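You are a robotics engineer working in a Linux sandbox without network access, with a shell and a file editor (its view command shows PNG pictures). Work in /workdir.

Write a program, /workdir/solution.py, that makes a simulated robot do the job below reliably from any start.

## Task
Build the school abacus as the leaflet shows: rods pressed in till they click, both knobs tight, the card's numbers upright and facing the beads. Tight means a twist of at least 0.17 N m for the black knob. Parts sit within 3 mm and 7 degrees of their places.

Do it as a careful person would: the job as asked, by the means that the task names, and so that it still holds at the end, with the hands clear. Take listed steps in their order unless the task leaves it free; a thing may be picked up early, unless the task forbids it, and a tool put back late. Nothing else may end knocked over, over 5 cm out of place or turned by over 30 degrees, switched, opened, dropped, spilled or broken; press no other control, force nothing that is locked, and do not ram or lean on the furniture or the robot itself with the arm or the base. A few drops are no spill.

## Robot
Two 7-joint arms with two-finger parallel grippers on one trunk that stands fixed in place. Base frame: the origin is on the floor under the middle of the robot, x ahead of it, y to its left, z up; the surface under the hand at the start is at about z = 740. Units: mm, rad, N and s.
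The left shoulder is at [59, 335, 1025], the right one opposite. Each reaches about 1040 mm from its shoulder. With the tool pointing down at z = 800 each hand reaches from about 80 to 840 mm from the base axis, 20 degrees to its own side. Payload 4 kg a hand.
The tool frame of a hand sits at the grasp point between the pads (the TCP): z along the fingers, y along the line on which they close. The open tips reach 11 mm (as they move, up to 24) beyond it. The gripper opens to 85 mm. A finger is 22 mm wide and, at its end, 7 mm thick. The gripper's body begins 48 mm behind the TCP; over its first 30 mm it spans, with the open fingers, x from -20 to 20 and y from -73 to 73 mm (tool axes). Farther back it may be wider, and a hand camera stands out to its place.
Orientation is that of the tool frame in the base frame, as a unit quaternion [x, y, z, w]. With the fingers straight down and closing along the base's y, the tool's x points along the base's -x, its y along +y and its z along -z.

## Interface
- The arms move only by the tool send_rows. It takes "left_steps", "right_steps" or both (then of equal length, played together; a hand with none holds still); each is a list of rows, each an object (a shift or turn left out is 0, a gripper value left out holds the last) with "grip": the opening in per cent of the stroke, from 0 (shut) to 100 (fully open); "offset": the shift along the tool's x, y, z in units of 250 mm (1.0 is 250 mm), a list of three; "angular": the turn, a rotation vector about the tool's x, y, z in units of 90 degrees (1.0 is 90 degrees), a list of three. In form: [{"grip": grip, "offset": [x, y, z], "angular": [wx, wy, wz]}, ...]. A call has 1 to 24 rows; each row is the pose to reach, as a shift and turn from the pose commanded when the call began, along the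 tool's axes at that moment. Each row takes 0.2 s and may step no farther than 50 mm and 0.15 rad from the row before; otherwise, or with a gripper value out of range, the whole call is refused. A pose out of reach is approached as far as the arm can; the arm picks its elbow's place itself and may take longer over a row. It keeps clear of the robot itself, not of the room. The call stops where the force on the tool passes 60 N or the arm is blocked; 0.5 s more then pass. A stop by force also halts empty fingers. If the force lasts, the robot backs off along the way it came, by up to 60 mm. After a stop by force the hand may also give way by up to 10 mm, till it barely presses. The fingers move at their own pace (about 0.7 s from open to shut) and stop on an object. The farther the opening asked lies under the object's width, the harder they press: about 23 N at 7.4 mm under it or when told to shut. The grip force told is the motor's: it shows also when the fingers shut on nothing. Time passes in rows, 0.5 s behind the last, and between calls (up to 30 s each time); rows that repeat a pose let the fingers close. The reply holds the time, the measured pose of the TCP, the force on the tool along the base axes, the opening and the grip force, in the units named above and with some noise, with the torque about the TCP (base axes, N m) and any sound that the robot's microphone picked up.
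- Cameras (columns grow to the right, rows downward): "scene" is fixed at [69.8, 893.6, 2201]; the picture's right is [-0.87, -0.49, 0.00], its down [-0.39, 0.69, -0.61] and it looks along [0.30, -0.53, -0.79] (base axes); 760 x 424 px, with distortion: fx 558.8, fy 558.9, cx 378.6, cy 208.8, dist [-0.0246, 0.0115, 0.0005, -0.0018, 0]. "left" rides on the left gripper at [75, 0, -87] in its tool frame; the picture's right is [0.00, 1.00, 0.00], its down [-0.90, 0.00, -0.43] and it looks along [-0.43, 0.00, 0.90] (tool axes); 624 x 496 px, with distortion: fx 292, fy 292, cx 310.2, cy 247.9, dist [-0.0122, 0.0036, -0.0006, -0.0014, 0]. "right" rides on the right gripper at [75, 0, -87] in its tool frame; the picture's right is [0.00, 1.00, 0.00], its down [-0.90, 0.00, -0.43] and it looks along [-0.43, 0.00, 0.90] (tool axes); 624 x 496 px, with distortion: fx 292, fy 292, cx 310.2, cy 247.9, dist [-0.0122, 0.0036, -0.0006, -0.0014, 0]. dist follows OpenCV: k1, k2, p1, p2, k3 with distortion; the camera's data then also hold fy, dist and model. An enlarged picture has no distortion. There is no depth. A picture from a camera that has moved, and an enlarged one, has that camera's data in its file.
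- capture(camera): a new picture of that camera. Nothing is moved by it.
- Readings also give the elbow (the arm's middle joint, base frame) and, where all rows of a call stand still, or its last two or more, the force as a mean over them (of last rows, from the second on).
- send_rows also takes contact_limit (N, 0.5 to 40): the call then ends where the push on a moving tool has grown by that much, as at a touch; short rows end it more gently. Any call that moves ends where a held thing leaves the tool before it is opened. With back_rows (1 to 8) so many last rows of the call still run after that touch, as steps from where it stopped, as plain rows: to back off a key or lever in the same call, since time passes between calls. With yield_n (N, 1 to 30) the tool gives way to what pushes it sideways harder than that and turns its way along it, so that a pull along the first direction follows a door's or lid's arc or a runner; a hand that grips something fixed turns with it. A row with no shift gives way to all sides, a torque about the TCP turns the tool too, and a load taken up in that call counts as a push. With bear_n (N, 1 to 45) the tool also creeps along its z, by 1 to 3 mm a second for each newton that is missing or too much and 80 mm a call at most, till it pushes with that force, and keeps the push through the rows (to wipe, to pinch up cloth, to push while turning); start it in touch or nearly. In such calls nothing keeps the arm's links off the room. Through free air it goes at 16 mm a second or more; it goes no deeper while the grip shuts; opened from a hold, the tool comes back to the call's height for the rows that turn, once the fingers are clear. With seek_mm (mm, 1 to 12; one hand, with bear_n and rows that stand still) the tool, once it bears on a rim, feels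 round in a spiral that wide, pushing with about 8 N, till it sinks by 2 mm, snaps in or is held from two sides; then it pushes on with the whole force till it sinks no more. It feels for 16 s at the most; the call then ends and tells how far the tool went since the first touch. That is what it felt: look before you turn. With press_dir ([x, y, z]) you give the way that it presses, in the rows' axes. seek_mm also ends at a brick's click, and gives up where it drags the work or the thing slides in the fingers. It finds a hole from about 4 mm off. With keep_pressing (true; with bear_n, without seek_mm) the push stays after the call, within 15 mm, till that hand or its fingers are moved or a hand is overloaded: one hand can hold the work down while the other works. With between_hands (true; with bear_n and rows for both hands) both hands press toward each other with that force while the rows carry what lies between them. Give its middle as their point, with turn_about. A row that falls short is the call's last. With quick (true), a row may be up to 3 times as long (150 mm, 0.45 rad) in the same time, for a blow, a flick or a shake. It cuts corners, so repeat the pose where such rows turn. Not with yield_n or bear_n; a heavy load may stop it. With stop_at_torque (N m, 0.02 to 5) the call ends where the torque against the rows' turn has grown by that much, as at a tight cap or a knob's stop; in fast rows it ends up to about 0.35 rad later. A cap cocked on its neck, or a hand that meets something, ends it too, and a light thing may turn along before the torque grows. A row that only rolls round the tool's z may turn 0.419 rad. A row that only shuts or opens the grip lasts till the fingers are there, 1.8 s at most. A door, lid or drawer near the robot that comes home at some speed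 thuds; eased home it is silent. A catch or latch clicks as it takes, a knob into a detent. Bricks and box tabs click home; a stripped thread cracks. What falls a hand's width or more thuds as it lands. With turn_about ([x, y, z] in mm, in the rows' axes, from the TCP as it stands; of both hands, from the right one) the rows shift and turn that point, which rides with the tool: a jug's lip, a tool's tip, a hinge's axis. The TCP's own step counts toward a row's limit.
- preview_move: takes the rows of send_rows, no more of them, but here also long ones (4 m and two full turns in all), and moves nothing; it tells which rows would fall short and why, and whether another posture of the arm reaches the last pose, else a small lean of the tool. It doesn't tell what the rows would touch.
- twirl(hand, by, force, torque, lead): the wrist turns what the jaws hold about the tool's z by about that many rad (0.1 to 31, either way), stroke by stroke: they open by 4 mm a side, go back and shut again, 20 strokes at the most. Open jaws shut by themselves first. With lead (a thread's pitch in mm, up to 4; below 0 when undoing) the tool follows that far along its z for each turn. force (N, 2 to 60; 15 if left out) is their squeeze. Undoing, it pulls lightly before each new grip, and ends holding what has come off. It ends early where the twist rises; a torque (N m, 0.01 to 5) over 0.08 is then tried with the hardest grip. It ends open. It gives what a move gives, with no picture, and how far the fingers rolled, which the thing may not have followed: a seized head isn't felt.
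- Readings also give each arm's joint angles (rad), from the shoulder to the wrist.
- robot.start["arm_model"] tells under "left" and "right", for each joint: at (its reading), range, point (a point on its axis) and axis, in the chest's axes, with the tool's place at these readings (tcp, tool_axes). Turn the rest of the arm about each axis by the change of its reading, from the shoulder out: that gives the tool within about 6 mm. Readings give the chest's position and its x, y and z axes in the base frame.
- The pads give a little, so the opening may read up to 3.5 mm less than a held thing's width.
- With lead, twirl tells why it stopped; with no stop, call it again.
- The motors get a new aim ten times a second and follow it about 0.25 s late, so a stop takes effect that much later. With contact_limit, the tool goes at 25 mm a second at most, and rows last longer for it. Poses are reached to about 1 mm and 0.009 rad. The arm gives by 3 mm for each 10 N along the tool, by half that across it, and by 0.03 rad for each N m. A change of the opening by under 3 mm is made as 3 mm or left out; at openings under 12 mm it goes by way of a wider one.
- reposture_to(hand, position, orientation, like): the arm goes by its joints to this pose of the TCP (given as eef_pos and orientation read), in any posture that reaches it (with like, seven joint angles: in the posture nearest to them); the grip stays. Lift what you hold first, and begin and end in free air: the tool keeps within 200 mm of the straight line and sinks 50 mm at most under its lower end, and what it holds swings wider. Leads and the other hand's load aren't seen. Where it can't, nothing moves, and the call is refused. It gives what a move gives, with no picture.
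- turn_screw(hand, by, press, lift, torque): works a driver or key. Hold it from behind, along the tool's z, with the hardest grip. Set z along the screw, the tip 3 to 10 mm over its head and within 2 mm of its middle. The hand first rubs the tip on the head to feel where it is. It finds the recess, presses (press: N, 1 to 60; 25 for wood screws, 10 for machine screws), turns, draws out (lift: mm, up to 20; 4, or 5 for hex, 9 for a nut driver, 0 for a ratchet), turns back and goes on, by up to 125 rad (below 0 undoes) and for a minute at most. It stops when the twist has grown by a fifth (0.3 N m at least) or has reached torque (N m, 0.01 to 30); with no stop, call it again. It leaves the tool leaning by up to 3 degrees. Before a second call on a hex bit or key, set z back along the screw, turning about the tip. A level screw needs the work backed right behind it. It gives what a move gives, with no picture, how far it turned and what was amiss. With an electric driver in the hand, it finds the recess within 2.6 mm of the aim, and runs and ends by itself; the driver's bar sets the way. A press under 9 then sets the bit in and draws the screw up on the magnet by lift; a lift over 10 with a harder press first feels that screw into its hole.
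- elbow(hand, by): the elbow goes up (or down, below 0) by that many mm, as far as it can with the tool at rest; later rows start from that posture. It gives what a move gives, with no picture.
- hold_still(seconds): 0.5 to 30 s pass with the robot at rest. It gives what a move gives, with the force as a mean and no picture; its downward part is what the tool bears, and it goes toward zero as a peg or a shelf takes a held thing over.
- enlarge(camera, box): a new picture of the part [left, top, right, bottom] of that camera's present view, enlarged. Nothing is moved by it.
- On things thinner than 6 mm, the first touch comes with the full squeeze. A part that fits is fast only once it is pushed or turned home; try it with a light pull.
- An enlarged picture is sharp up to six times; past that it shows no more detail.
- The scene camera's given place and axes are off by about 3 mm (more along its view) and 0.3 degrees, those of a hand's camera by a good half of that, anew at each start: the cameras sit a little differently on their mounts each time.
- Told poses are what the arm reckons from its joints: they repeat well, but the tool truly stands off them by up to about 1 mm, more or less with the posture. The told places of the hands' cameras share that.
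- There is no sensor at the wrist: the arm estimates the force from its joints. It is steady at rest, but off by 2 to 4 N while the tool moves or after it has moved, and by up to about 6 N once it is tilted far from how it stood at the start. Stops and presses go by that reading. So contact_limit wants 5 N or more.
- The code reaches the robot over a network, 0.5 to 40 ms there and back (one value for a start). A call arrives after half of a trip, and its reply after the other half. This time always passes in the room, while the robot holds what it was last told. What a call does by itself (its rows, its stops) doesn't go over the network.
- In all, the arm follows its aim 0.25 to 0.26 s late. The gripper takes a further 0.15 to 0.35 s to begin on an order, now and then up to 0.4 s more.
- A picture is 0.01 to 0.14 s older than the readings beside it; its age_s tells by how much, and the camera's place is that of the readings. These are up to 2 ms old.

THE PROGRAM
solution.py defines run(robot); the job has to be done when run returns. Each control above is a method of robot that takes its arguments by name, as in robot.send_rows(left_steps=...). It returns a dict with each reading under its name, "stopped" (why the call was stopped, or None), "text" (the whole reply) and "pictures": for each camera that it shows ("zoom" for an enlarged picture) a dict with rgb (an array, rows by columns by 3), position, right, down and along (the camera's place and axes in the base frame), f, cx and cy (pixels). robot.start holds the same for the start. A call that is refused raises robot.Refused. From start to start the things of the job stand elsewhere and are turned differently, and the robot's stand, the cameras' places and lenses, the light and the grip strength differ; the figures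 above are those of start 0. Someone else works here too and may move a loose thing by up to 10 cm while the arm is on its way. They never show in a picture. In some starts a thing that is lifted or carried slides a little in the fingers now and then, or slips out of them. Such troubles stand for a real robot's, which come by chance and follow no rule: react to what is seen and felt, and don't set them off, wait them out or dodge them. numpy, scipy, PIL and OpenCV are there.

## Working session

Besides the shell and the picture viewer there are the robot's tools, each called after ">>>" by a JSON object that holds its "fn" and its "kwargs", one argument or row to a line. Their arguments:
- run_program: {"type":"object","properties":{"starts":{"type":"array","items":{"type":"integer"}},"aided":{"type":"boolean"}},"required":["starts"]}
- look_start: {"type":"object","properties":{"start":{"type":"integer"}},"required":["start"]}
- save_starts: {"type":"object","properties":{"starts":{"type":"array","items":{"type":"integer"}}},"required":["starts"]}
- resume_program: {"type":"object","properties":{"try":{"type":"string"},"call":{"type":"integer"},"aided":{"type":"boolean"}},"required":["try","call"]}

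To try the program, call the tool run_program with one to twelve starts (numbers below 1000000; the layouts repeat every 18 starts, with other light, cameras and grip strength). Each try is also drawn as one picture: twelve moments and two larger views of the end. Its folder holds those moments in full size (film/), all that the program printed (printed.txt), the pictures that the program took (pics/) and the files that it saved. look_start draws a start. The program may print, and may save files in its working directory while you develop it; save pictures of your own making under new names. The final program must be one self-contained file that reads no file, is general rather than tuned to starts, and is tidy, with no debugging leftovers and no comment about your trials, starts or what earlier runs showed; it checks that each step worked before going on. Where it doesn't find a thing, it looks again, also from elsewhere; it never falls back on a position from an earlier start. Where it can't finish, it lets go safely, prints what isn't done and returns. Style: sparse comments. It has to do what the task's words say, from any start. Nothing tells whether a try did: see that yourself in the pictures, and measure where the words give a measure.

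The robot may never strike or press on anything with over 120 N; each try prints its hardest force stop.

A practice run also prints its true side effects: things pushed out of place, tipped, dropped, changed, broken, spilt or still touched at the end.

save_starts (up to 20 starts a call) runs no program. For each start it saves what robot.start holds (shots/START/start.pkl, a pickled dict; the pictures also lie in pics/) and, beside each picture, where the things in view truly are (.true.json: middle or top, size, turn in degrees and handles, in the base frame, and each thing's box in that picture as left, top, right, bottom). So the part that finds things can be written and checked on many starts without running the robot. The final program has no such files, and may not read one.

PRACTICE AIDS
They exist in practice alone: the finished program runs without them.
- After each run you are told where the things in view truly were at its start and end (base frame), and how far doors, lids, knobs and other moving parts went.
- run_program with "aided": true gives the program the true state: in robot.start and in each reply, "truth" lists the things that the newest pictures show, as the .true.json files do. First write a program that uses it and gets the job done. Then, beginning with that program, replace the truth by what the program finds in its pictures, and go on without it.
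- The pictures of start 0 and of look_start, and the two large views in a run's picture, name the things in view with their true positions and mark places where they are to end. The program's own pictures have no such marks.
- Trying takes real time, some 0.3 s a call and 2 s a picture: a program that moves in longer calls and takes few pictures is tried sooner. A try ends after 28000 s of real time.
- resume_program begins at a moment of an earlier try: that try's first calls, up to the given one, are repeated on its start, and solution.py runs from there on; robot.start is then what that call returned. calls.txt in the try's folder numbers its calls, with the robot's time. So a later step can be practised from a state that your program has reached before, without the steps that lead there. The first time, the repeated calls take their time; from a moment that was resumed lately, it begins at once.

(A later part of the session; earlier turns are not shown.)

```bash
cd /workdir && wc -l src/*.py && cat src/a_motion.py
```

```text
  230 src/a_motion.py
  184 src/b_vision.py
  106 src/b_vision2.py
  127 src/b_vision3.py
   68 src/b_vision4.py
   65 src/c_room.py
  270 src/d_bench.py
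  190 src/e_plan.py
  453 src/f_job.py
 1693 total
import math
from collections import namedtuple
from functools import lru_cache
from itertools import product

import cv2
import numpy as np
from scipy.optimize import least_squares
from scipy.spatial.transform import Rotation

UP = np.array([0.0, 0.0, 1.0])
DEG = math.pi / 180

# Robot
WRIST_BACK, REACH = 309.5, 712.0
STROKE = 85.0
CLEAR_OF_FINGERS = 0.12

# yaw: the bearing of the camera's side of the tool; lean > 0 tips the fingers toward that side.
Pose = namedtuple("Pose", "p yaw lean")


class Trouble(Exception):
    """A step did not come off."""


class Missed(Trouble):
    """The fingers did not find the part."""


class Dropped(Trouble):
    """The part has left the fingers."""


def vec(*values):
    return np.array(values, float)


def unit(v):
    return v / np.linalg.norm(v, axis=-1, keepdims=True)


def wrap(angle):
    return (angle + math.pi) % math.tau - math.pi


def heading(yaw):
    return vec(math.cos(yaw), math.sin(yaw), 0)


def circle(count):
    angles = np.arange(count) * math.tau / count
    return np.column_stack([np.cos(angles), np.sin(angles), np.zeros(count)])


def tool_axes(yaw, lean):
    ahead = heading(yaw)
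    x = math.cos(lean) * ahead + math.sin(lean) * UP
    z = math.sin(lean) * ahead - math.cos(lean) * UP
    return np.column_stack([x, np.cross(z, x), z])


def shifted(pose, shift):
    return pose._replace(p=pose.p + shift)


def holding(p, yaw, lean, hold):
    """The pose at which the point hold of the tool lies at p."""
    return Pose(p - tool_axes(yaw, lean) @ hold, yaw, lean)


def between(first, last, step, turn):
    angle = math.hypot(last.yaw - first.yaw, last.lean - first.lean)
    count = max(1, math.ceil(max(np.linalg.norm(last.p - first.p) / step, angle / turn)))
    return [Pose(*(a + (b - a) * k / count for a, b in zip(first, last))) for k in range(count + 1)]


def tip_reach(gap):
    return float(np.interp(gap, [0, 20, 28, 35, 45, 60, 85], [24, 24, 23.6, 22.8, 21.5, 18.6, 11]))


class Arm:
    """One arm; it keeps track of the commanded pose, from which all rows count."""

    def __init__(self, robot, side):
        self.robot, self.side = robot, side
        self.sign = 1 if side == "left" else -1
        chest = np.array(robot.start["chest position"])
        self.shoulder = chest + robot.start["arm_model"][side]["point"][1]
        self.heard = ""
        self.kit = None
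        self.shunned = []
        self.read(robot.start)
        self.resync()
        picture = robot.start["pictures"][side]
        self.white = white_of(picture)
        self.eye_turn, self.eye_shift = np.eye(3), np.zeros(3)
        self.lens = View(picture, self.white)
        self.eye_at, self.eye_axes = (self.lens.eye - self.p) @ self.axes, self.lens.axes @ self.axes

    def read(self, reply):
        self.reply = reply
        self.p = np.array(reply[self.side + "_eef_pos"], float)
        self.axes = Rotation.from_quat(reply[self.side + "_orientation"]).as_matrix()
        self.force = np.array(reply[self.side + "_contact_force"], float)
        self.gap = reply[self.side + "_finger_gap"]
        self.joints = reply[self.side + "_joint angles"]
        self.fell_short = "out of reach" in reply["text"]
        self.heard += "".join(s for s in reply["text"].splitlines() if s.startswith("heard"))
        return reply

    def resync(self):
        y, z = self.axes[:, 1], self.axes[:, 2]
        yaw = math.atan2(y[0], -y[1])
        # The last joint tells which way round the wrist is wound.
        wound = self.bearing(self.p) - self.sign * self.joints[6]
        self.aim = Pose(self.p.copy(), wound + wrap(yaw - wound), math.atan2(z @ heading(yaw), -z[2]))
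        self.aim_axes = self.axes.copy()
        self.samples = 1

    def bearing(self, p):
        return math.atan2(p[1] - self.shoulder[1], p[0] - self.shoulder[0])

    def strain(self, pose, slack=False):
        """How awkward a pose is for the arm; infinite where it is out of reach."""
        fingers = tool_axes(pose.yaw, pose.lean)[:, 2]
        bearing = self.bearing(pose.p)
        stretch = np.linalg.norm(pose.p - WRIST_BACK * fingers - self.shoulder)
        inward = -self.sign * (pose.yaw - bearing) / DEG
        outward = fingers @ heading(bearing)
        folded = np.interp(stretch, [450, 600, REACH], [0.75, 0.55, 0.25])
        if not (250 < stretch < REACH + 8 * slack and -125 - 10 * slack < inward < 178 + 15 * slack
                and outward > -folded - 0.08 * slack):
            return math.inf
        failures = sum(abs(pose.yaw - other.yaw) + 3 * abs(pose.lean - other.lean) < 0.45
                       and np.linalg.norm(pose.p - other.p) < 50 for other in self.shunned)
        return (max(0, stretch - 670) / 30 + max(0, abs(inward - 20) - 90) / 40
                + 3 * max(0, -outward - 0.15) + 4 * max(0, outward - 0.55) + 5 * failures)

    def effort(self, pose, lift):
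        """The strain of working at a pose and of rising from it."""
        return max(self.strain(pose), self.strain(shifted(pose, lift * UP)))

    def pixels(self, points, pose):
        """Where the points would lie in the picture from a pose, and whether they would all show."""
        sights = ((np.atleast_2d(points) - pose.p) @ tool_axes(pose.yaw, pose.lean) - self.eye_at) @ self.eye_axes.T
        flat = sights[:, :2] / np.maximum(sights[:, 2:], 1.0)
        shown = (np.abs(flat[:, 0]) < 0.95) & (flat[:, 1] > -0.75) & (flat[:, 1] < CLEAR_OF_FINGERS)
        return flat * self.lens.f + self.lens.K[:2, 2], bool(shown.all())

    def look(self, points=None):
        """A picture from the hand, enlarged to the points."""
        if points is None:
            picture = self.robot.capture(camera=self.side)["pictures"][self.side]
        else:
            pixels, _ = self.pixels(points, self.aim)
            size = vec(self.lens.width, self.lens.height)
            low, high = pixels.min(axis=0), pixels.max(axis=0)
            half = size * np.clip(((high - low) / size).max(), 1 / 6, 1) / 2
            middle = np.clip((low + high) / 2, half, size - half)
            box = [int(round(x)) for x in (*(middle - half), *(middle + half))]
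            picture = self.robot.enlarge(camera=self.side, box=box)["pictures"]["zoom"]
        return View(picture, self.white, self.eye_turn, self.eye_shift)

    def row(self, pose, gap=None):
        turn = Rotation.from_matrix(self.aim_axes.T @ tool_axes(pose.yaw, pose.lean)).as_rotvec()
        row = {"offset": (self.aim_axes.T @ (pose.p - self.aim.p) / 250).tolist(),
               "angular": (turn / (90 * DEG)).tolist()}
        if gap is not None:
            row["grip"] = float(np.clip(100 * gap / STROKE, 0, 100))
        return row

    def move(self, *goals, pace=40.0, gap=None, dwell=0, **options):
        """Go through the goals on straight lines; False if the arm was stopped or fell short."""
        path, last = [], self.aim
        for goal in goals:
            path += between(last, goal, pace, 0.125)[1:]
            if goal is not goals[-1]:
                path.append(goal)
            last = goal
        path += [last] * dwell
        while path:
            part, path, begin = path[:24], path[24:], self.aim
            rows = [self.row(pose, gap) for pose in part]
            reply = self.read(self.robot.send_rows(**{self.side + "_steps": rows}, **options))
            if reply["stopped"] or self.fell_short:
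                self.resync()
                return False
            self.aim, self.aim_axes = part[-1], tool_axes(part[-1].yaw, part[-1].lean)
            if np.linalg.norm(self.force) < 5 and np.linalg.norm(self.aim.p - begin.p) > 3:
                self.trim()
        return True

    def trim(self):
        """In free air the measured pose scatters round the commanded one."""
        self.samples = 1 if np.linalg.norm(self.p - self.aim.p) > 2.5 else min(self.samples + 1, 8)
        turn = Rotation.from_matrix(self.axes @ self.aim_axes.T).as_rotvec()
        self.aim = shifted(self.aim, (self.p - self.aim.p) / self.samples)
        self.aim_axes = Rotation.from_rotvec(turn / self.samples).as_matrix() @ self.aim_axes

    def grip(self, gap):
        rows = [{"grip": float(np.clip(100 * gap / STROKE, 0, 100))}]
        self.read(self.robot.send_rows(**{self.side + "_steps": rows}))

    def rise(self, by, **options):
        return self.move(shifted(self.aim, by * UP), **options)

    def lower(self, z, pace=2.0):
        """Sink gently to the height z or till a touch that repeats; the height reached."""
        for _ in range(12):
            before = self.p[2]
            if self.move(shifted(self.aim, (z - self.aim.p[2]) * UP), pace=pace, contact_limit=6) \
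                    or before - self.p[2] < 1.0 or "left the tool" in self.reply["text"]:
                break
            pace = 1.2
        return self.p[2]

    def twirl(self, by, **options):
        """Turn a knob on its thread; True if the twist stopped it."""
        reply = self.read(self.robot.twirl(hand=self.side, by=by, lead=math.copysign(PITCH, by), **options))
        self.resync()
        return "twist at the wrist rose" in reply["text"]

    def reposture(self, p):
        """By the joints to p, with the elbow up and the wrist unwound."""
        bearing = self.bearing(p)
        orientation = Rotation.from_matrix(tool_axes(bearing, 0.0)).as_quat()
        self.read(self.robot.reposture_to(hand=self.side, position=p.tolist(), orientation=orientation.tolist(),
                                          like=[-self.sign * bearing, 0.4, 0, 1.5, 0, 1.2, 0]))
        self.resync()
```

```bash
cd /workdir && cat src/f_job.py
```

```text
# load: points on the part, in the tool's frame; home: where it came from, and socket: how deep it stood in there.
Held = namedtuple("Held", "grasp load home socket")


def spiral(pitch, reach, stretch=1.0):
    """Offsets on a honeycomb, the nearest first; stretch favours the first axis."""
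    points = pitch * np.array([(a + b / 2, b * 0.866) for a in range(-9, 10) for b in range(-9, 10)])
    far = np.linalg.norm(points / (stretch, 1), axis=1)
    return points[np.argsort(far, kind="stable")][:np.count_nonzero(far <= reach)]


def grips(arm, width):
    return max(0.7, width - 4.5) < arm.gap < width + 1.5


class Hands(Planner):
    """Taking, carrying and setting in."""

    def __init__(self, robot):
        super().__init__(robot)
        self.held = None

    def attempt(self, what, step, *args):
        for _ in range(8):
            try:
                return step(*args)
            except (Trouble, self.robot.Refused) as trouble:
                print(f"{what}: {trouble}")
                self.put_back()
                self.oriented.clear()
                self.surveyed = False
        raise Trouble(f"{what} did not come off")

    def ready(self, plan_of):
        """Have the arm that is to do the work find the base."""
        arm = plan_of().grasp.arm
        self.use(arm)
        if arm not in self.oriented:
            self.orient(arm)
        return arm

    def take(self, grasp, outline, lift, socket=0.0):
        """Grip a part from the pose over it and lift it; outline: points on the part."""
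        arm = grasp.arm
        if not arm.move(grasp.pose, pace=6, contact_limit=6) and arm.lower(grasp.pose.p[2]) > grasp.pose.p[2] + 2.5:
            arm.shunned.append(grasp.pose)
            arm.rise(lift)
            raise Missed("something is in the fingers' way")
        arm.grip(0)
        if not grips(arm, grasp.width):
            arm.shunned += [grasp.pose] * (arm.gap > 0.7)
            arm.grip(grasp.gap)
            arm.rise(lift)
            raise Missed("the grip missed")
        self.held, arm.heard = Held(grasp, (outline - arm.aim.p) @ arm.aim_axes, arm.aim, socket), ""
        arm.rise(lift, pace=10)
        self.check_grip()

    def check_grip(self):
        grasp = self.held.grasp
        if grasp.arm.gap < 0.7:
            raise Dropped("the part has slipped out of the fingers")
        if not grips(grasp.arm, grasp.width):
            self.held = self.held._replace(grasp=grasp._replace(width=grasp.arm.gap + 1))
            raise Trouble("the part has turned in the fingers")

    def carry(self, goal, slide=0.0):
        """To slide over the goal, leaving that much room under the part on the way."""
        arm, load = self.held.grasp.arm, self.held.load
        load = np.concatenate([load, load - slide * arm.aim_axes[2]])
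        try:
            self.travel(arm, shifted(goal, slide * UP), load=load, pace=35.0)
        finally:
            self.check_grip()

    def feel_in(self, rim, depth, offsets):
        """Lower the held part into its seat; where it lands on the rim, lift it and try next to that place."""
        arm = self.held.grasp.arm
        start, axes, enough = arm.aim, tool_axes(arm.aim.yaw, 0.0)[:, :2], max(depth - 3, depth / 2)

        def sinks_in(offset):
            arm.move(start._replace(p=start.p + axes @ offset + (arm.aim.p[2] - start.p[2]) * UP))
            level = arm.lower(rim - depth - 3)
            self.check_grip()
            return level < rim - enough or "snap" in arm.heard

        if sinks_in(offsets[0]):
            return
        # The part may have slid in the fingers, so the rim's height is felt for beside the seat.
        first = arm.p[2]
        arm.rise(depth + 3)
        if sinks_in((0, 6)):
            return
        rim = arm.p[2]
        for offset in offsets[0 if first < rim - enough else 1:]:
            arm.rise(3 + max(0, rim - arm.p[2]))
            if sinks_in(offset):
                return
        raise Trouble("the part does not go in")

    def set_in(self, plan, offsets, slide):
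        """Carry the held part to its seat and leave it there; False if it fell from the fingers before that."""
        try:
            self.carry(shifted(plan.above, 12 * UP), slide)
            self.feel_in(plan.above.p[2], plan.sink, offsets)
        except Dropped as trouble:
            print(trouble)
            self.release(plan.grasp.gap)
            self.surveyed = False
            return False
        self.release(plan.grasp.width + 11)
        return True

    def release(self, gap):
        arm, self.held = self.held.grasp.arm, None
        arm.grip(gap)

    def put_back(self):
        """Return what the hand still holds to where it came from, or else set it down where the hand is."""
        if self.held is None:
            return
        grasp, _, home, socket = self.held
        try:
            self.check_grip()
            self.carry(shifted(home, (socket + 15) * UP), SLIDE if socket else 0.0)
            if socket:
                self.feel_in(home.p[2] + socket, socket, spiral(1.5, 5.0))
            else:
                grasp.arm.lower(home.p[2])
        except (Trouble, self.robot.Refused):
            if grasp.arm.gap > 0.7:
                grasp.arm.lower(home.p[2] - socket)
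        self.release(grasp.gap)
        grasp.arm.rise(30)

    def feel_height(self, p):
        """How far over the point p the shut fingers come down on something."""
        arm = self.ready(lambda: self.plan_touch(p))
        touch = self.plan_touch(p)
        self.travel(touch.grasp.arm, shifted(touch.above, 22 * UP), gap=0)
        arm = touch.grasp.arm
        arm.lower(touch.above.p[2] + 7)
        height = arm.lower(touch.above.p[2] - 6, pace=1.2) - touch.above.p[2]
        arm.rise(20)
        return height

    def pick(self, thing, grasp):
        """Take a bead or knob, if it still lies where it was seen."""
        arm = grasp.arm
        self.travel(arm, shifted(grasp.pose, 35 * UP), gap=grasp.gap)
        seen, score = track(arm.look(thing.p + 26 * circle(8)), thing)
        if score < 0.15 or np.linalg.norm(seen - thing.p) > 4:
            raise Trouble("the part is no longer where it was")
        self.take(grasp, thing.p + box_points(*[(-14, 14)] * 3, 7), 25)
        self.forget(thing)

    def fetch(self, kind, direct):
        """Take up a bead or knob so that it can go straight to its place; the plan for that."""
        def outlook(thing):
            floor = min(self.relief(thing.p, thing).height(thing.p), self.kit.origin[2] + TRAY_W)
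            plan = direct(Thing(kind, vec(*thing.p[:2], floor + extent(kind, 1.0)), UP))
            return (plan.cost, plan.grasp.arm, thing) if plan else (50, self.nearer(thing.p), thing)

        thing = None
        for _ in range(10):
            _, arm, thing = min(map(outlook, [thing] if thing else self.known(kind)), key=lambda option: option[0])
            thing = self.inspect(arm, thing)
            if thing is None:
                continue
            neighbours = [other for other in self.loose[:-1] if np.linalg.norm(other.p - thing.p) < 65]
            plan = direct(thing) if thing.axis[2] > LEVEL else None
            if plan is None:
                neighbours = [other if other.axis is not None else self.inspect(arm, other) for other in neighbours]
                plan = direct(thing) if thing.axis[2] > LEVEL else None
            if plan is not None:
                self.ready(lambda: plan)
                plan = direct(thing) or plan
                self.pick(thing, plan.grasp)
                return plan
            thing = self.relay(thing, direct) or self.clear_away(neighbours)
        raise Trouble("no such part could be taken")

    def clear_away(self, things):
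        if not any(thing and self.relay(thing, lambda after: True) for thing in things):
            raise Trouble("there is no room to take the part")

    def relay(self, thing, onward):
        """Lay a thing down at a better place; None if there is no way to."""
        plan = self.plan_relay(thing, onward)
        if plan is None:
            return None
        self.pick(thing, plan.grasp)
        self.loose.append(Thing(thing.kind, self.lay_down(plan, 42), None))
        return self.loose[-1]

    def lay_down(self, plan, gap):
        """Leave the held part on the tray; where it was let go."""
        arm = plan.grasp.arm
        self.carry(plan.above)
        arm.lower(plan.above.p[2] - plan.sink, pace=4)
        self.check_grip()
        place = arm.p + arm.axes @ plan.grasp.hold
        self.release(gap)
        arm.rise(25, pace=10)
        return place


class Job(Hands):
    """The steps of the leaflet."""

    def __init__(self, robot):
        super().__init__(robot)
        self.holder = None
        self.clicked = set()
        self.last_plan = None

    def set_up(self):
        self.look_for_kit()
        for arm in (self.right, self.left):
            self.calibrate(arm)
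        self.survey_table()

    def stand_rod(self, colour):
        astray = len(self.rods) + len(self.spare_rods) < len(COLUMNS)
        rod = self.find_rod() if astray else None
        plan = self.take_spare_rod(colour) if rod is None else self.take_lying_rod(rod, colour)
        if self.set_in(plan, spiral(1.1, 2.3, 1.5), SLIDE):
            if "snap" in plan.grasp.arm.heard:
                self.clicked.add(colour)
            plan.grasp.arm.rise(65)
        elif self.feel_height(self.kit.at(0, COLUMNS[colour], ROD_W)) < -4:
            raise Trouble("the rod is not in its hole")
        self.rods.add(colour)
        self.spare_rods = HOLDER_HOLES[:4 - len(self.rods)]
        self.oriented.clear()

    def take_spare_rod(self, colour):
        def plan_of():
            holder = self.holder or Kit(self.kit.at(HOLDER), self.kit.yaw)
            return self.plan_carry(Kit(holder.at(0.7, hole, 32), holder.yaw),
                                   Kit(self.kit.at(0, COLUMNS[colour], 58), self.kit.yaw), 13, 0, 26, 6, turns=True)

        self.spare_rods = HOLDER_HOLES[:4 - len(self.rods)]
        hole = self.spare_rods[-1]
        arm = self.ready(plan_of)
        if self.holder is None:
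            spots = self.kit.at(box_points((-22, 22), (-92, 92), (1, 2), 200) + HOLDER)
            self.holder = self.search(arm, spots, lambda view: find_holder(view, self.kit), "the rods' holder",
                                      near=220, tilt=2 * DEG)
        plan = plan_of()
        self.travel(plan.grasp.arm, shifted(plan.grasp.pose, 65 * UP), gap=plan.grasp.gap)
        try:
            self.take(plan.grasp, self.holder.at(box_points((-4, 4), (hole - 4, hole + 4), (-26, 66), 8)), 34, 26)
        except Missed:
            self.spare_rods = self.spare_rods[:-1]
            raise
        # The way leads behind the post, not over the narrow gap in front of the base.
        via = plan.above._replace(p=self.kit.at(45, -150, plan.above.p[2] - self.kit.origin[2] + 12))
        if plan.grasp.arm.effort(via, SLIDE + 30) < 1:
            self.carry(via, SLIDE)
        return plan

    def take_lying_rod(self, rod, colour):
        """Take up a rod that has fallen, after laying it at a better place if need be."""
        for _ in range(3):
            direct = self.plan_rod(rod, colour)
            if direct is not None:
                self.ready(lambda: direct)
            plan = (self.plan_rod(rod, colour) or direct) if direct else self.plan_rod_relay(rod, colour)
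            if plan is None:
                break
            arm = plan.grasp.arm
            self.travel(arm, shifted(plan.grasp.pose, 30 * UP), gap=plan.grasp.gap)
            self.take(plan.grasp, rod.p + np.outer(np.linspace(-50, 50, 21), rod.axis) - 3 * UP, 25)
            if direct is not None:
                return plan
            rod = self.inspect_rod(Thing("rod", self.lay_down(plan, 26), heading(plan.above.yaw)))
            if rod is None:
                break
        raise Trouble("the fallen rod cannot be taken up")

    def press_rod(self, colour):
        if colour in self.clicked:
            return
        self.ready(lambda: self.plan_touch(self.kit.at(0, COLUMNS[colour], ROD_W)))
        _, grasp, touch, _ = self.plan_touch(self.kit.at(0, COLUMNS[colour], ROD_W))
        arm, above = grasp.arm, shifted(touch, 7 * UP)
        self.travel(arm, above, gap=0)
        arm.heard = ""
        for force in (20, 40):
            arm.move(shifted(touch, -(4 + 0.75 * force) * UP), pace=2.5, contact_limit=force)
            arm.move(above)
            if "snap" in arm.heard:
                self.clicked.add(colour)
                return
        raise Trouble("the rod has not clicked")

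    def count(self, colour, arm):
        spots = np.concatenate([self.kit.at(0, COLUMNS[colour], 14 * k) + 22 * circle(8) for k in (1, BEADS[colour])])
        sides = [heading(self.kit.yaw + turn * DEG) for turn in (0, 30, -30, 180, 150, 210)]
        view = self.look_at(arm, spots, near=160, tilt=36 * DEG, sides=sides)
        self.stacks[colour] = count_beads(view, self.kit, colour)

    def thread_bead(self, colour, count):
        if not self.surveyed:
            self.count(colour, self.nearer(self.kit.at(0, COLUMNS[colour], 0)))
        if self.stacks[colour] >= count:
            return
        plan = self.fetch(colour, self.plan_bead)
        arm = plan.grasp.arm
        self.carry(shifted(plan.above, 13 * UP))
        self.feel_in(plan.above.p[2], 14, spiral(2.0, 3.0, 1.5))
        arm.lower(plan.above.p[2] - plan.sink, pace=4)
        self.release(36)
        self.stacks[colour] += 1
        arm.move(shifted(plan.above, 10 * UP), pace=25)
        self.count(colour, arm)
        if self.stacks[colour] < count:
            raise Trouble("the bead is not on its rod")

    def fit_rail(self):
        if not self.rail_on:
            self.set_rail_on()
        height = self.feel_height(self.kit.at(0, 0, RAIL_W))
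        self.rail_on = height > -4
        if abs(height) > 2.5:
            raise Trouble("the rail does not lie on its posts")

    def set_rail_on(self):
        def plan_of():
            return self.plan_carry(Kit(rail.at(0, 0, -5), rail.yaw),
                                   Kit(self.kit.at(0, 0, STUD_W + 5), self.kit.yaw), 20, 14, 40, 22)

        rail = Kit(self.kit.at(RAIL_REST), self.kit.yaw)
        self.oriented.clear()
        arm = self.ready(plan_of)
        spots = rail.at(box_points((-16, 16), (-134, 134), (1, 2), 300))
        rail = self.search(arm, spots, lambda view: find_rail(view, rail), "the rail", near=200, tilt=8 * DEG)
        plan = plan_of()
        self.travel(plan.grasp.arm, shifted(plan.grasp.pose, 30 * UP), gap=plan.grasp.gap)
        self.take(plan.grasp, rail.at(box_points((-11, 11), (-132, 132), (-10, 0), 8)), 20)
        self.set_in(plan, spiral(1.5, 3.0, 1.3), 15)
        self.rail_on = True
        plan.grasp.arm.rise(30)

    def screw_knob(self, v):
        if v not in self.knobs:
            self.oriented.clear()
            plan = self.fetch("knob", lambda thing: self.plan_knob(thing, v))
            self.carry(shifted(plan.above, 12 * UP))
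            # The stud enters so little that the rim's height always has to be felt.
            self.feel_in(plan.above.p[2] - 4, plan.sink, spiral(1.2, 2.6, 1.3))
            self.last_plan, self.held = plan._replace(above=plan.grasp.arm.aim), None
            self.knobs.add(v)
        self.tighten(self.last_plan)
        height = self.feel_height(self.kit.at(0, v, KNOB_W))
        if height < -4:
            self.knobs.remove(v)
        if abs(height) > 2.5:
            raise Trouble("the knob is not down on the rail")

    def tighten(self, plan):
        arm, pose = plan.grasp.arm, plan.above
        if np.linalg.norm(arm.aim.p - pose.p) > 1:
            self.travel(arm, shifted(pose, 30 * UP), gap=40)
            arm.move(pose, pace=4, contact_limit=6)
            arm.twirl(-6)
        for _ in range(7):
            tight = arm.twirl(31, force=15, torque=0.27)
            if tight or arm.gap < 20:
                break
            arm.move(Pose(vec(*pose.p[:2], max(arm.aim.p[2], pose.p[2] - 7)), arm.aim.yaw, 0.0))
        there = arm.gap > 20
        arm.rise(30, gap=45)
        if there and not tight:
            raise Trouble("the knob does not come tight")

    def look_at_card(self, arm, foot):
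        """The middle of the card's row of numbers; foot is about the middle of its lower edge."""
        near = Kit(foot + FIELDS_W * UP, self.kit.yaw)
        spots = near.at(box_points((-18, -16), (-100, 100), (-18, 18), 300))
        return self.search(arm, spots, lambda view: find_card(view, near), "the card", near=170, tilt=25 * DEG,
                           sides=[-heading(near.yaw)]).origin

    def plan_card(self, fields):
        source = Kit(vec(*fields[:2], self.kit.origin[2] + TRAY_W + 107), self.kit.yaw)
        return self.plan_carry(source, Kit(self.kit.at(SLOT_U, 0, 107), self.kit.yaw), -SLOT_W, 0, 26, 3)

    def insert_card(self):
        if self.card != "fitted":
            self.set_card_in()
        for _ in range(5):
            self.steady_card(self.last_plan)
            try:
                u, v, w = self.kit.local(self.look_at_card(self.last_plan.grasp.arm, self.kit.at(SLOT_U, 0, SLOT_W)))
            except Trouble:
                self.card = "at rest"
                raise
            if abs(v) > 3 or abs(w - FIELDS_W - SLOT_W) > 3:
                raise Trouble("the card is not down in its slot")
            if abs(u + 1.5 - SLOT_U) < 4:
                break

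    def set_card_in(self):
        self.oriented.clear()
        arm = self.ready(lambda: self.plan_card(self.kit.at(CARD_REST)))
        u, v, _ = self.kit.local(self.look_at_card(arm, self.kit.at(CARD_REST)))
        # The card leans in its stand, and comes upright in the grip.
        middle = self.kit.at((u + 1.5 + CARD_REST[0]) / 2, v, TRAY_W)
        self.last_plan = plan = self.plan_card(middle)
        self.travel(plan.grasp.arm, shifted(plan.grasp.pose, 60 * UP), gap=plan.grasp.gap)
        self.take(plan.grasp, Kit(middle, self.kit.yaw).at(box_points((-3, 3), (-95, 95), (0, 125), 8)), 24, 16)
        self.card = "in hand"
        try:
            self.set_in(plan, spiral(1.2, 3.0), SLIDE)
            self.card = "fitted"
        finally:
            self.card = "at rest" if self.card == "in hand" else self.card

    def steady_card(self, plan):
        """The card has play in its slot: bring it upright between the fingers without gripping it."""
        arm, pose = plan.grasp.arm, shifted(plan.above, 10 * UP)
        if np.linalg.norm((arm.p - pose.p)[:2]) > 5:
            self.travel(arm, shifted(pose, 35 * UP), gap=38)
        arm.move(pose, pace=8)
        arm.grip(5.5)
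        arm.rise(0, dwell=6)
        arm.rise(30, pace=4)


def run(robot):
    job = Job(robot)
    steps = [("finding the kit", job.set_up)]
    steps += [(f"standing the {colour} column's rod", job.stand_rod, colour) for colour in COLUMNS]
    steps += [(f"pressing in the {colour} column's rod", job.press_rod, colour) for colour in reversed(COLUMNS)]
    steps += [(f"threading {colour} bead {k + 1}", job.thread_bead, colour, k + 1)
              for colour, count in BEADS.items() for k in range(count)]
    steps += [("fitting the top rail", job.fit_rail)]
    steps += [(f"tightening the {side} knob", job.screw_knob, v) for side, v in zip(("right", "left"), POSTS)]
    steps += [("standing the card in its slot", job.insert_card)]
    try:
        while steps:
            job.attempt(*steps[0])
            steps.pop(0)
    except (Trouble, robot.Refused):
        print("Not done: " + "; ".join(step[0] for step in steps))
    for arm in job.arms if job.kit else ():
        try:
            job.park(arm)
        except (Trouble, robot.Refused):
            print(f"The {arm.side} hand is not back at rest")
```

```bash
cd /workdir && cat src/d_bench.py src/c_room.py
```

```text
NEAR_SURVEY = [(-160, 200), (60, 200), (60, -200), (-160, -200)]
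ROD_SURVEY = [(-62, -250), (-62, 30), (-190, 0), (-190, -300), (-120, 300), (-120, -480)]
WIDE_SURVEY = [(-60, -380), (150, -300), (120, 0), (-200, 0), (150, 300), (-60, 400)]


class Bench:
    """What is known of the table, and how to move and look over it."""

    def __init__(self, robot):
        self.robot = robot
        self.left, self.right = self.arms = Arm(robot, "left"), Arm(robot, "right")
        self.kit = None
        self.loose, self.surveyed = [], False
        self.rods, self.spare_rods = set(), HOLDER_HOLES
        self.stacks = dict.fromkeys(COLUMNS, 0)
        self.rail_on, self.card = False, "at rest"
        self.knobs = set()
        self.parked = set()
        self.oriented = set()

    def relief(self, about=None, skip=None):
        blocks = [(*TRAY, TRAY_W), ((-39, 55), (-142, 142), -10), ((-32, 48), (-135, 135), 0),
                  ((-102, -70), (-356, -185), 4), ((78, 102), (-341, -199), -10)]
        blocks += [((-104, -81), (v - 5, v + 5), -14) for v in (-48, 48)]
        discs = [(u, v, 3, -14) for u, v in PEGS]
        discs += [(0, v, radius, w) for v in POSTS for radius, w in ((10, POST_W), (6, STUD_W))]
        discs += [(HOLDER[0] + 1, HOLDER[1] + v, 6, 70) for v in self.spare_rods]
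        discs += [(0, COLUMNS[colour], 5, ROD_W) for colour in self.rods]
        discs += [(0, COLUMNS[colour], 15, 14 * count) for colour, count in self.stacks.items() if count]
        discs += [(0, v, 13, STUD_W + 14) for v in self.knobs]
        blocks += [((-11, 11), (-132, 132), RAIL_W) if self.rail_on else ((-104, -81), (-133, 133), -4)]
        blocks += {"at rest": [((85, 104), (-368, -172), 104)], "in hand": [],
                   "fitted": [((22, 50), (-97, 97), 112)]}[self.card]
        for thing in self.loose:
            if skip is None or not alike(thing, skip, 14):
                u, v, w = self.kit.local(thing.p)
                discs.append((u, v, 15, w + 12) if thing.axis is not None else (u, v, 18, -2))
        return Relief(self.kit, blocks, discs, 175 if about is None else max(175, self.kit.local(about)[0] + 20))

    def park(self, arm):
        if arm not in self.parked:
            self.route(arm, Pose(arm.shoulder + vec(320, arm.sign * 190, 25), -arm.sign * 60 * DEG, 0.0))
            self.parked.add(arm)

    def use(self, arm):
        """Clear the table of the other arm, and go by this arm's reckoning of the kit's place."""
        self.kit = arm.kit or self.kit
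        self.park(self.right if arm is self.left else self.left)
        self.parked.discard(arm)

    def travel(self, arm, goal, **options):
        self.use(arm)
        self.route(arm, goal, **options)

    def route(self, arm, goal, load=None, gap=None, pace=45.0):
        if arm.joints[5] < 0:
            self.untangle(arm)
        if arm.move(*self.way(arm, goal, load, gap), gap=gap, pace=pace):
            return
        if arm.fell_short:
            self.untangle(arm)
            if arm.move(*self.way(arm, goal, load, gap), gap=gap, pace=pace):
                return
        arm.shunned += [goal] * arm.fell_short
        raise Trouble("the arm was stopped on its way")

    def untangle(self, arm):
        """Free an arm whose wrist has tipped over or run to its end."""
        hub = arm.shoulder + 430 * heading(arm.bearing(arm.p))
        hub[2] = self.kit.origin[2] + 280
        arm.rise(np.clip(self.kit.origin[2] + 200 - arm.p[2], 0, None))
        arm.move(arm.aim._replace(p=hub))
        arm.reposture(hub)
        self.oriented.discard(arm)

    def way(self, arm, goal, load, gap):
        """Up, over whatever stands between, and down to the goal; nearer the shoulder if need be."""
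        relief = self.relief(max(goal.p, arm.aim.p, key=lambda p: self.kit.local(p)[0]))
        skin = hand_points(*{round(arm.gap), round(gap or arm.gap)})
        skin = skin if load is None else np.concatenate([skin, load])
        hub = arm.shoulder + 450 * heading(arm.bearing((arm.aim.p + goal.p) / 2))

        def drawn_in(pose, by):
            way = (hub - pose.p) * (1, 1, 0)
            return shifted(pose, way * min(1, by / (np.linalg.norm(way) + 1e-6)))

        def safe_height(pose):
            lowest = (skin @ tool_axes(pose.yaw, pose.lean)[2]).min()
            return max(pose.p[2] - relief.room(pose, skin, 8) + 8, self.kit.origin[2] + 10 - lowest)

        for pull in (0, 70, 400):
            ends = [arm.aim, drawn_in(arm.aim, pull), drawn_in(goal, pull), goal] if pull else [arm.aim, goal]
            stops = [arm.aim]
            for leg in zip(ends, ends[1:]):
                level = max(safe_height(pose) for pose in between(*leg, 12.0, 0.1))
                stops += [shifted(pose, max(0, level - pose.p[2]) * UP) for pose in leg]
            stops.append(goal)
            if all(arm.strain(pose, slack=True) < math.inf
                   for leg in zip(stops, stops[1:]) for pose in between(*leg, 30.0, 0.2)):
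                break
        stops = [b for a, b in zip(stops, stops[1:])
                 if np.linalg.norm(b.p - a.p) + 100 * (abs(b.yaw - a.yaw) + abs(b.lean - a.lean)) > 0.5]
        return stops[:-1] + [goal]

    def viewpoint(self, arm, spots, relief, tilt=22 * DEG, unlike=(), yaws=None, near=170, sides=circle(12)):
        """A pose from which the spots show, seen from another side than in the poses given as unlike."""
        middle = spots.mean(axis=0)
        taken = [(pose.p + tool_axes(pose.yaw, pose.lean) @ arm.eye_at - middle)[:2] for pose in unlike]
        yaws = yaws or [arm.aim.yaw] + [arm.bearing(middle) + turn * DEG for turn in (-90, -45, 0, 45, 90)]
        options = []
        for distance, side, yaw, lean in product((near, near + 50, near + 110), sides, yaws, (0, 12, 25, 40)):
            eye = middle + distance * (math.sin(tilt) * side + math.cos(tilt) * UP)
            pose = holding(eye, yaw, lean * DEG, arm.eye_at)
            cost = arm.strain(pose) + distance / 60 + abs(yaw - arm.aim.yaw) + np.linalg.norm(pose.p - arm.p) / 300
            cost += (lean / 40) ** 2 + sum(8 * max(0, unit(other) @ side[:2] + 0.45) for other in taken)
            if cost < math.inf and arm.pixels(spots, pose)[1]:
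                options.append((cost, pose, eye))
        best, least = None, math.inf
        for cost, pose, eye in sorted(options, key=lambda option: option[0]):
            if cost < least and relief.room(pose, hand_points(round(arm.gap)), 8) > 12:
                cost += 20 * (1 - relief.sees(eye, spots))
                if cost < least:
                    best, least = pose, cost
        if best is None:
            raise Trouble("there is no place to look from")
        return best

    def look_at(self, arm, spots, frame=None, skip=None, **options):
        pose = self.viewpoint(arm, spots, self.relief(spots.mean(axis=0), skip), **options)
        self.travel(arm, pose)
        return arm.look(spots if frame is None else frame)

    def search(self, arm, spots, find, what, **options):
        """What find makes of a picture of the spots; where it finds nothing, the hand looks from elsewhere."""
        poses = []
        for _ in range(3):
            found = find(self.look_at(arm, spots, unlike=poses, **options))
            if found is not None:
                return found
            poses.append(arm.aim)
            options = {**options, "near": 230}
        raise Trouble(f"{what} is not to be seen")

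    def labels(self, margin=0):
        return self.kit.at([(LABEL_U + du, v + dv, 1) for v in COLUMNS.values()
                            for du in (-6 - margin, 4 + margin) for dv in (-13 - margin, 13 + margin)])

    def nearer(self, p):
        return min(self.arms, key=lambda arm: np.linalg.norm(p - arm.shoulder))

    def look_for_kit(self):
        for y, arm in product((None, 0, 200), self.arms):
            if y is not None:
                arm.move(Pose(vec(440, arm.sign * (200 + y), 1060), arm.aim.yaw, 0.0))
            self.kit = find_kit(arm.look())
            if self.kit is not None:
                return
        raise Trouble("the abacus's base is not to be seen")

    def calibrate(self, arm):
        views, poses = [], []
        for turn in (125, 60, 0, -80):
            yaws = [arm.bearing(self.kit.origin) - arm.sign * (turn + more) * DEG for more in (0, -15, 15, -30, 30)]
            views.append(self.look_at(arm, self.labels(), self.labels(10), yaws=yaws, unlike=poses[-1:],
                                      near=190, tilt=16 * DEG))
            poses.append(arm.aim)
            if len(views) == 1:
                self.kit = find_kit(views[0]) or self.kit
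        fit = fit_eye(views, self.kit)
        if fit is None:
            raise Trouble("the base's labels are not to be seen")
        arm.eye_turn, arm.eye_shift, arm.kit = fit
        self.kit = arm.kit
        self.oriented.add(arm)

    def orient(self, arm):
        """Find the base anew, for it has play in its frame."""
        def find(view):
            found = find_labels(view, self.kit)
            return row_place(found, self.kit.yaw) if len(found) >= 3 else None

        self.use(arm)
        row = self.search(arm, self.labels(), find, "the base", frame=self.labels(8), near=190, tilt=18 * DEG)
        self.kit = arm.kit = Kit(row.at(-LABEL_U, 0, -LABEL_W), row.yaw)
        self.oriented.add(arm)

    def overlook(self, u, v):
        """Bring a camera high over that place, looking down; the arm that has it."""
        eye = self.kit.at(u, v, 350)
        arm = self.nearer(eye)
        pose = holding(eye, self.kit.yaw, 25 * DEG, arm.eye_at)
        while arm.strain(pose) == math.inf and pose.p[0] > 300:
            pose = shifted(pose, -20 * heading(arm.bearing(pose.p)))
        self.travel(arm, pose)
        return arm

    def survey(self, u, v):
        view, relief = self.overlook(u, v).look(), self.relief()
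        for thing in spot_things(view, self.kit):
            if self.is_loose(thing, view.eye, relief) and not any(alike(thing, other, 22) for other in self.loose):
                self.loose.append(thing)

    def is_loose(self, thing, eye, relief):
        """False for labels, threaded beads, the card's print and the like."""
        if thing.kind == "knob":
            return bool(relief.sees(eye, thing.p[None] + 30 * UP))
        v = COLUMNS[thing.kind]
        fixed = [(LABEL_U, v + side, 0) for side in (-8, 8)] + [(0, v, 14 * k + 7) for k in range(self.stacks[thing.kind])]
        return np.linalg.norm(np.cross(self.kit.at(fixed) - eye, unit(thing.p - eye)), axis=1).min() > 14

    def survey_table(self):
        if not self.surveyed:
            self.loose = []
            for u, v in NEAR_SURVEY:
                self.survey(u, v)
            self.surveyed = True

    def known(self, kind):
        """The loose things of a kind; where none is known, the table is searched anew."""
        self.survey_table()
        for place in NEAR_SURVEY + WIDE_SURVEY:
            if not any(thing.kind == kind for thing in self.loose):
                self.survey(*place)
        things = [thing for thing in self.loose if thing.kind == kind]
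        if not things:
            raise Trouble(f"no {kind} part is to be seen")
        return things

    def forget(self, thing):
        self.loose = [other for other in self.loose if not alike(thing, other, 14)]

    def inspect(self, arm, thing):
        """Look at a thing from close by; None if it is not there."""
        views, poses = [], []
        count, tilt = (3, 30 * DEG) if thing.kind == "knob" else (2, 22 * DEG)
        while len(views) < count:
            views.append(self.look_at(arm, thing.p + 16 * circle(8) + 6 * UP, thing.p + 36 * circle(8),
                                      skip=thing, unlike=poses, tilt=tilt))
            poses.append(arm.aim)
        self.forget(thing)
        seen = fit_thing(thing.kind, views, thing.p, self.relief(thing.p))
        if seen is not None:
            self.forget(seen)
            self.loose.append(seen)
        return seen

    def inspect_rod(self, near):
        arm, views, poses = self.nearer(near.p), [], []
        while len(views) < 3:
            spots = near.p + 8 * UP + np.outer(np.linspace(-50, 50, 9), near.axis)
            views.append(self.look_at(arm, spots, near.p + 80 * circle(8), unlike=poses, near=190, tilt=26 * DEG))
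            poses.append(arm.aim)
        return fit_rod(views, self.relief(near.p))

    def find_rod(self):
        """A rod that lies loose; None if none is to be seen."""
        self.survey_table()
        for u, v in ROD_SURVEY:
            view = self.overlook(u, v).look(self.kit.at([(u - 40, v - 200, TRAY_W), (u + 230, v + 200, TRAY_W)]))
            relief = self.relief()
            for near in spot_rods(view, self.kit):
                line = near.p + np.outer(np.linspace(-30, 30, 7), near.axis)
                # The card's edge and the standing rods shine, too.
                if relief.sees(view.eye, view.on_level(view.project(line), self.kit.origin[2] + 16), 4) > 0.5:
                    rod = self.inspect_rod(near)
                    if rod is not None:
                        return rod
        return None


def box_points(x, y, z, step):
    grid = np.stack(np.meshgrid(*(np.linspace(a, b, math.ceil((b - a) / step) + 1) for a, b in (x, y, z))), axis=-1)
    grid = grid.reshape(-1, 3)
    return grid[((grid == grid.min(axis=0)) | (grid == grid.max(axis=0))).any(axis=1)]


@lru_cache(maxsize=None)
def hand_points(*gaps):
    """The hand's skin in the tool's frame, with the fingers at each of these openings."""
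    half = [box_points((-21, 21), (0, 48), (-100, -47), 7),
            box_points((-12, 12), (48, 72), (-100, -62), 7),
            box_points((-56, -30), (0, 21), (-126, -79), 7),
            box_points((30, 104), (0, 24), (-168, -81), 7)]
    ring = np.linspace(-90, 90, 21) * DEG
    half += [np.column_stack([46 * np.sin(ring), 46 * np.cos(ring), np.full(21, z)]) for z in range(-250, -90, 15)]
    for gap in gaps:
        inner, tip = gap / 2, tip_reach(gap)
        half += [box_points((-11, 11), (inner, inner + 7.5), (tip - 8, tip), 3),
                 box_points((-11, 11), (inner, inner + 13.5), (tip - 42, tip - 6.5), 4),
                 box_points((-14, 14), (inner + 6, inner + 33), (tip - 60, tip - 41), 5),
                 box_points((-20, 20), (inner, inner + 22), (-50, tip - 58), 5)]
        half += [box_points((-9, 9), (y - 8, y), (z - 4, z), 5)
                 for y, z in np.linspace((inner + 33, tip - 44), (70, -62), 8)]
    half = np.concatenate(half)
    return np.concatenate([half, half * (1, -1, 1)])


class Relief:
    """The height of everything on the table, on a millimetre grid in the kit's frame."""
    LOW, SIZE = vec(-320, -700), (760, 1400)

    def __init__(self, kit, blocks, discs, open_to):
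        self.kit, self.grown = kit, {}
        # Behind the tray stands the leaflet, leaning back.
        behind = np.clip(np.arange(self.SIZE[0]) + self.LOW[0] - open_to, 0, 130)
        self.top = np.repeat((TABLE_W + 2.1 * behind)[:, None], self.SIZE[1], axis=1).astype(np.float32)
        shapes = [(np.array(list(product(u, v)))[[0, 1, 3, 2]], w) for u, v, w in blocks]
        shapes += [(vec(u, v) + radius * circle(16)[:, :2], w) for u, v, radius, w in discs]
        for outline, w in sorted(shapes, key=lambda shape: shape[1]):
            cv2.fillConvexPoly(self.top, np.round((outline - self.LOW)[:, ::-1]).astype(np.int32), float(w))

    def height(self, points, margin=0):
        if margin not in self.grown:
            self.grown[margin] = cv2.dilate(self.top, disc(margin))
        cells = np.round(self.kit.local(points)[..., :2] - self.LOW).astype(int)
        cells = np.clip(cells, 0, np.array(self.SIZE) - 1)
        return self.kit.origin[2] + self.grown[margin][cells[..., 0], cells[..., 1]]

    def floors(self, p):
        """The heights on which a part near p may lie."""
        around = self.height(p + 7 * circle(12)) - self.kit.origin[2]
        return [self.kit.origin[2] + w for w in FLOORS if (np.abs(around - w) < 0.01).any()]

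    def room(self, pose, skin, margin):
        """How far the hand could sink from a pose, keeping that margin at its sides."""
        points = pose.p + skin @ tool_axes(pose.yaw, pose.lean).T
        return float((points[:, 2] - self.height(points, margin)).min())

    def sees(self, eye, points, margin=1):
        """The share of the points that nothing hides."""
        steps = np.arange(4.0, 200.0, 2.0)[:, None, None]
        lines = points + steps * unit(eye - points)
        return float((lines[..., 2] > self.height(lines, margin)).all(axis=0).mean())
```

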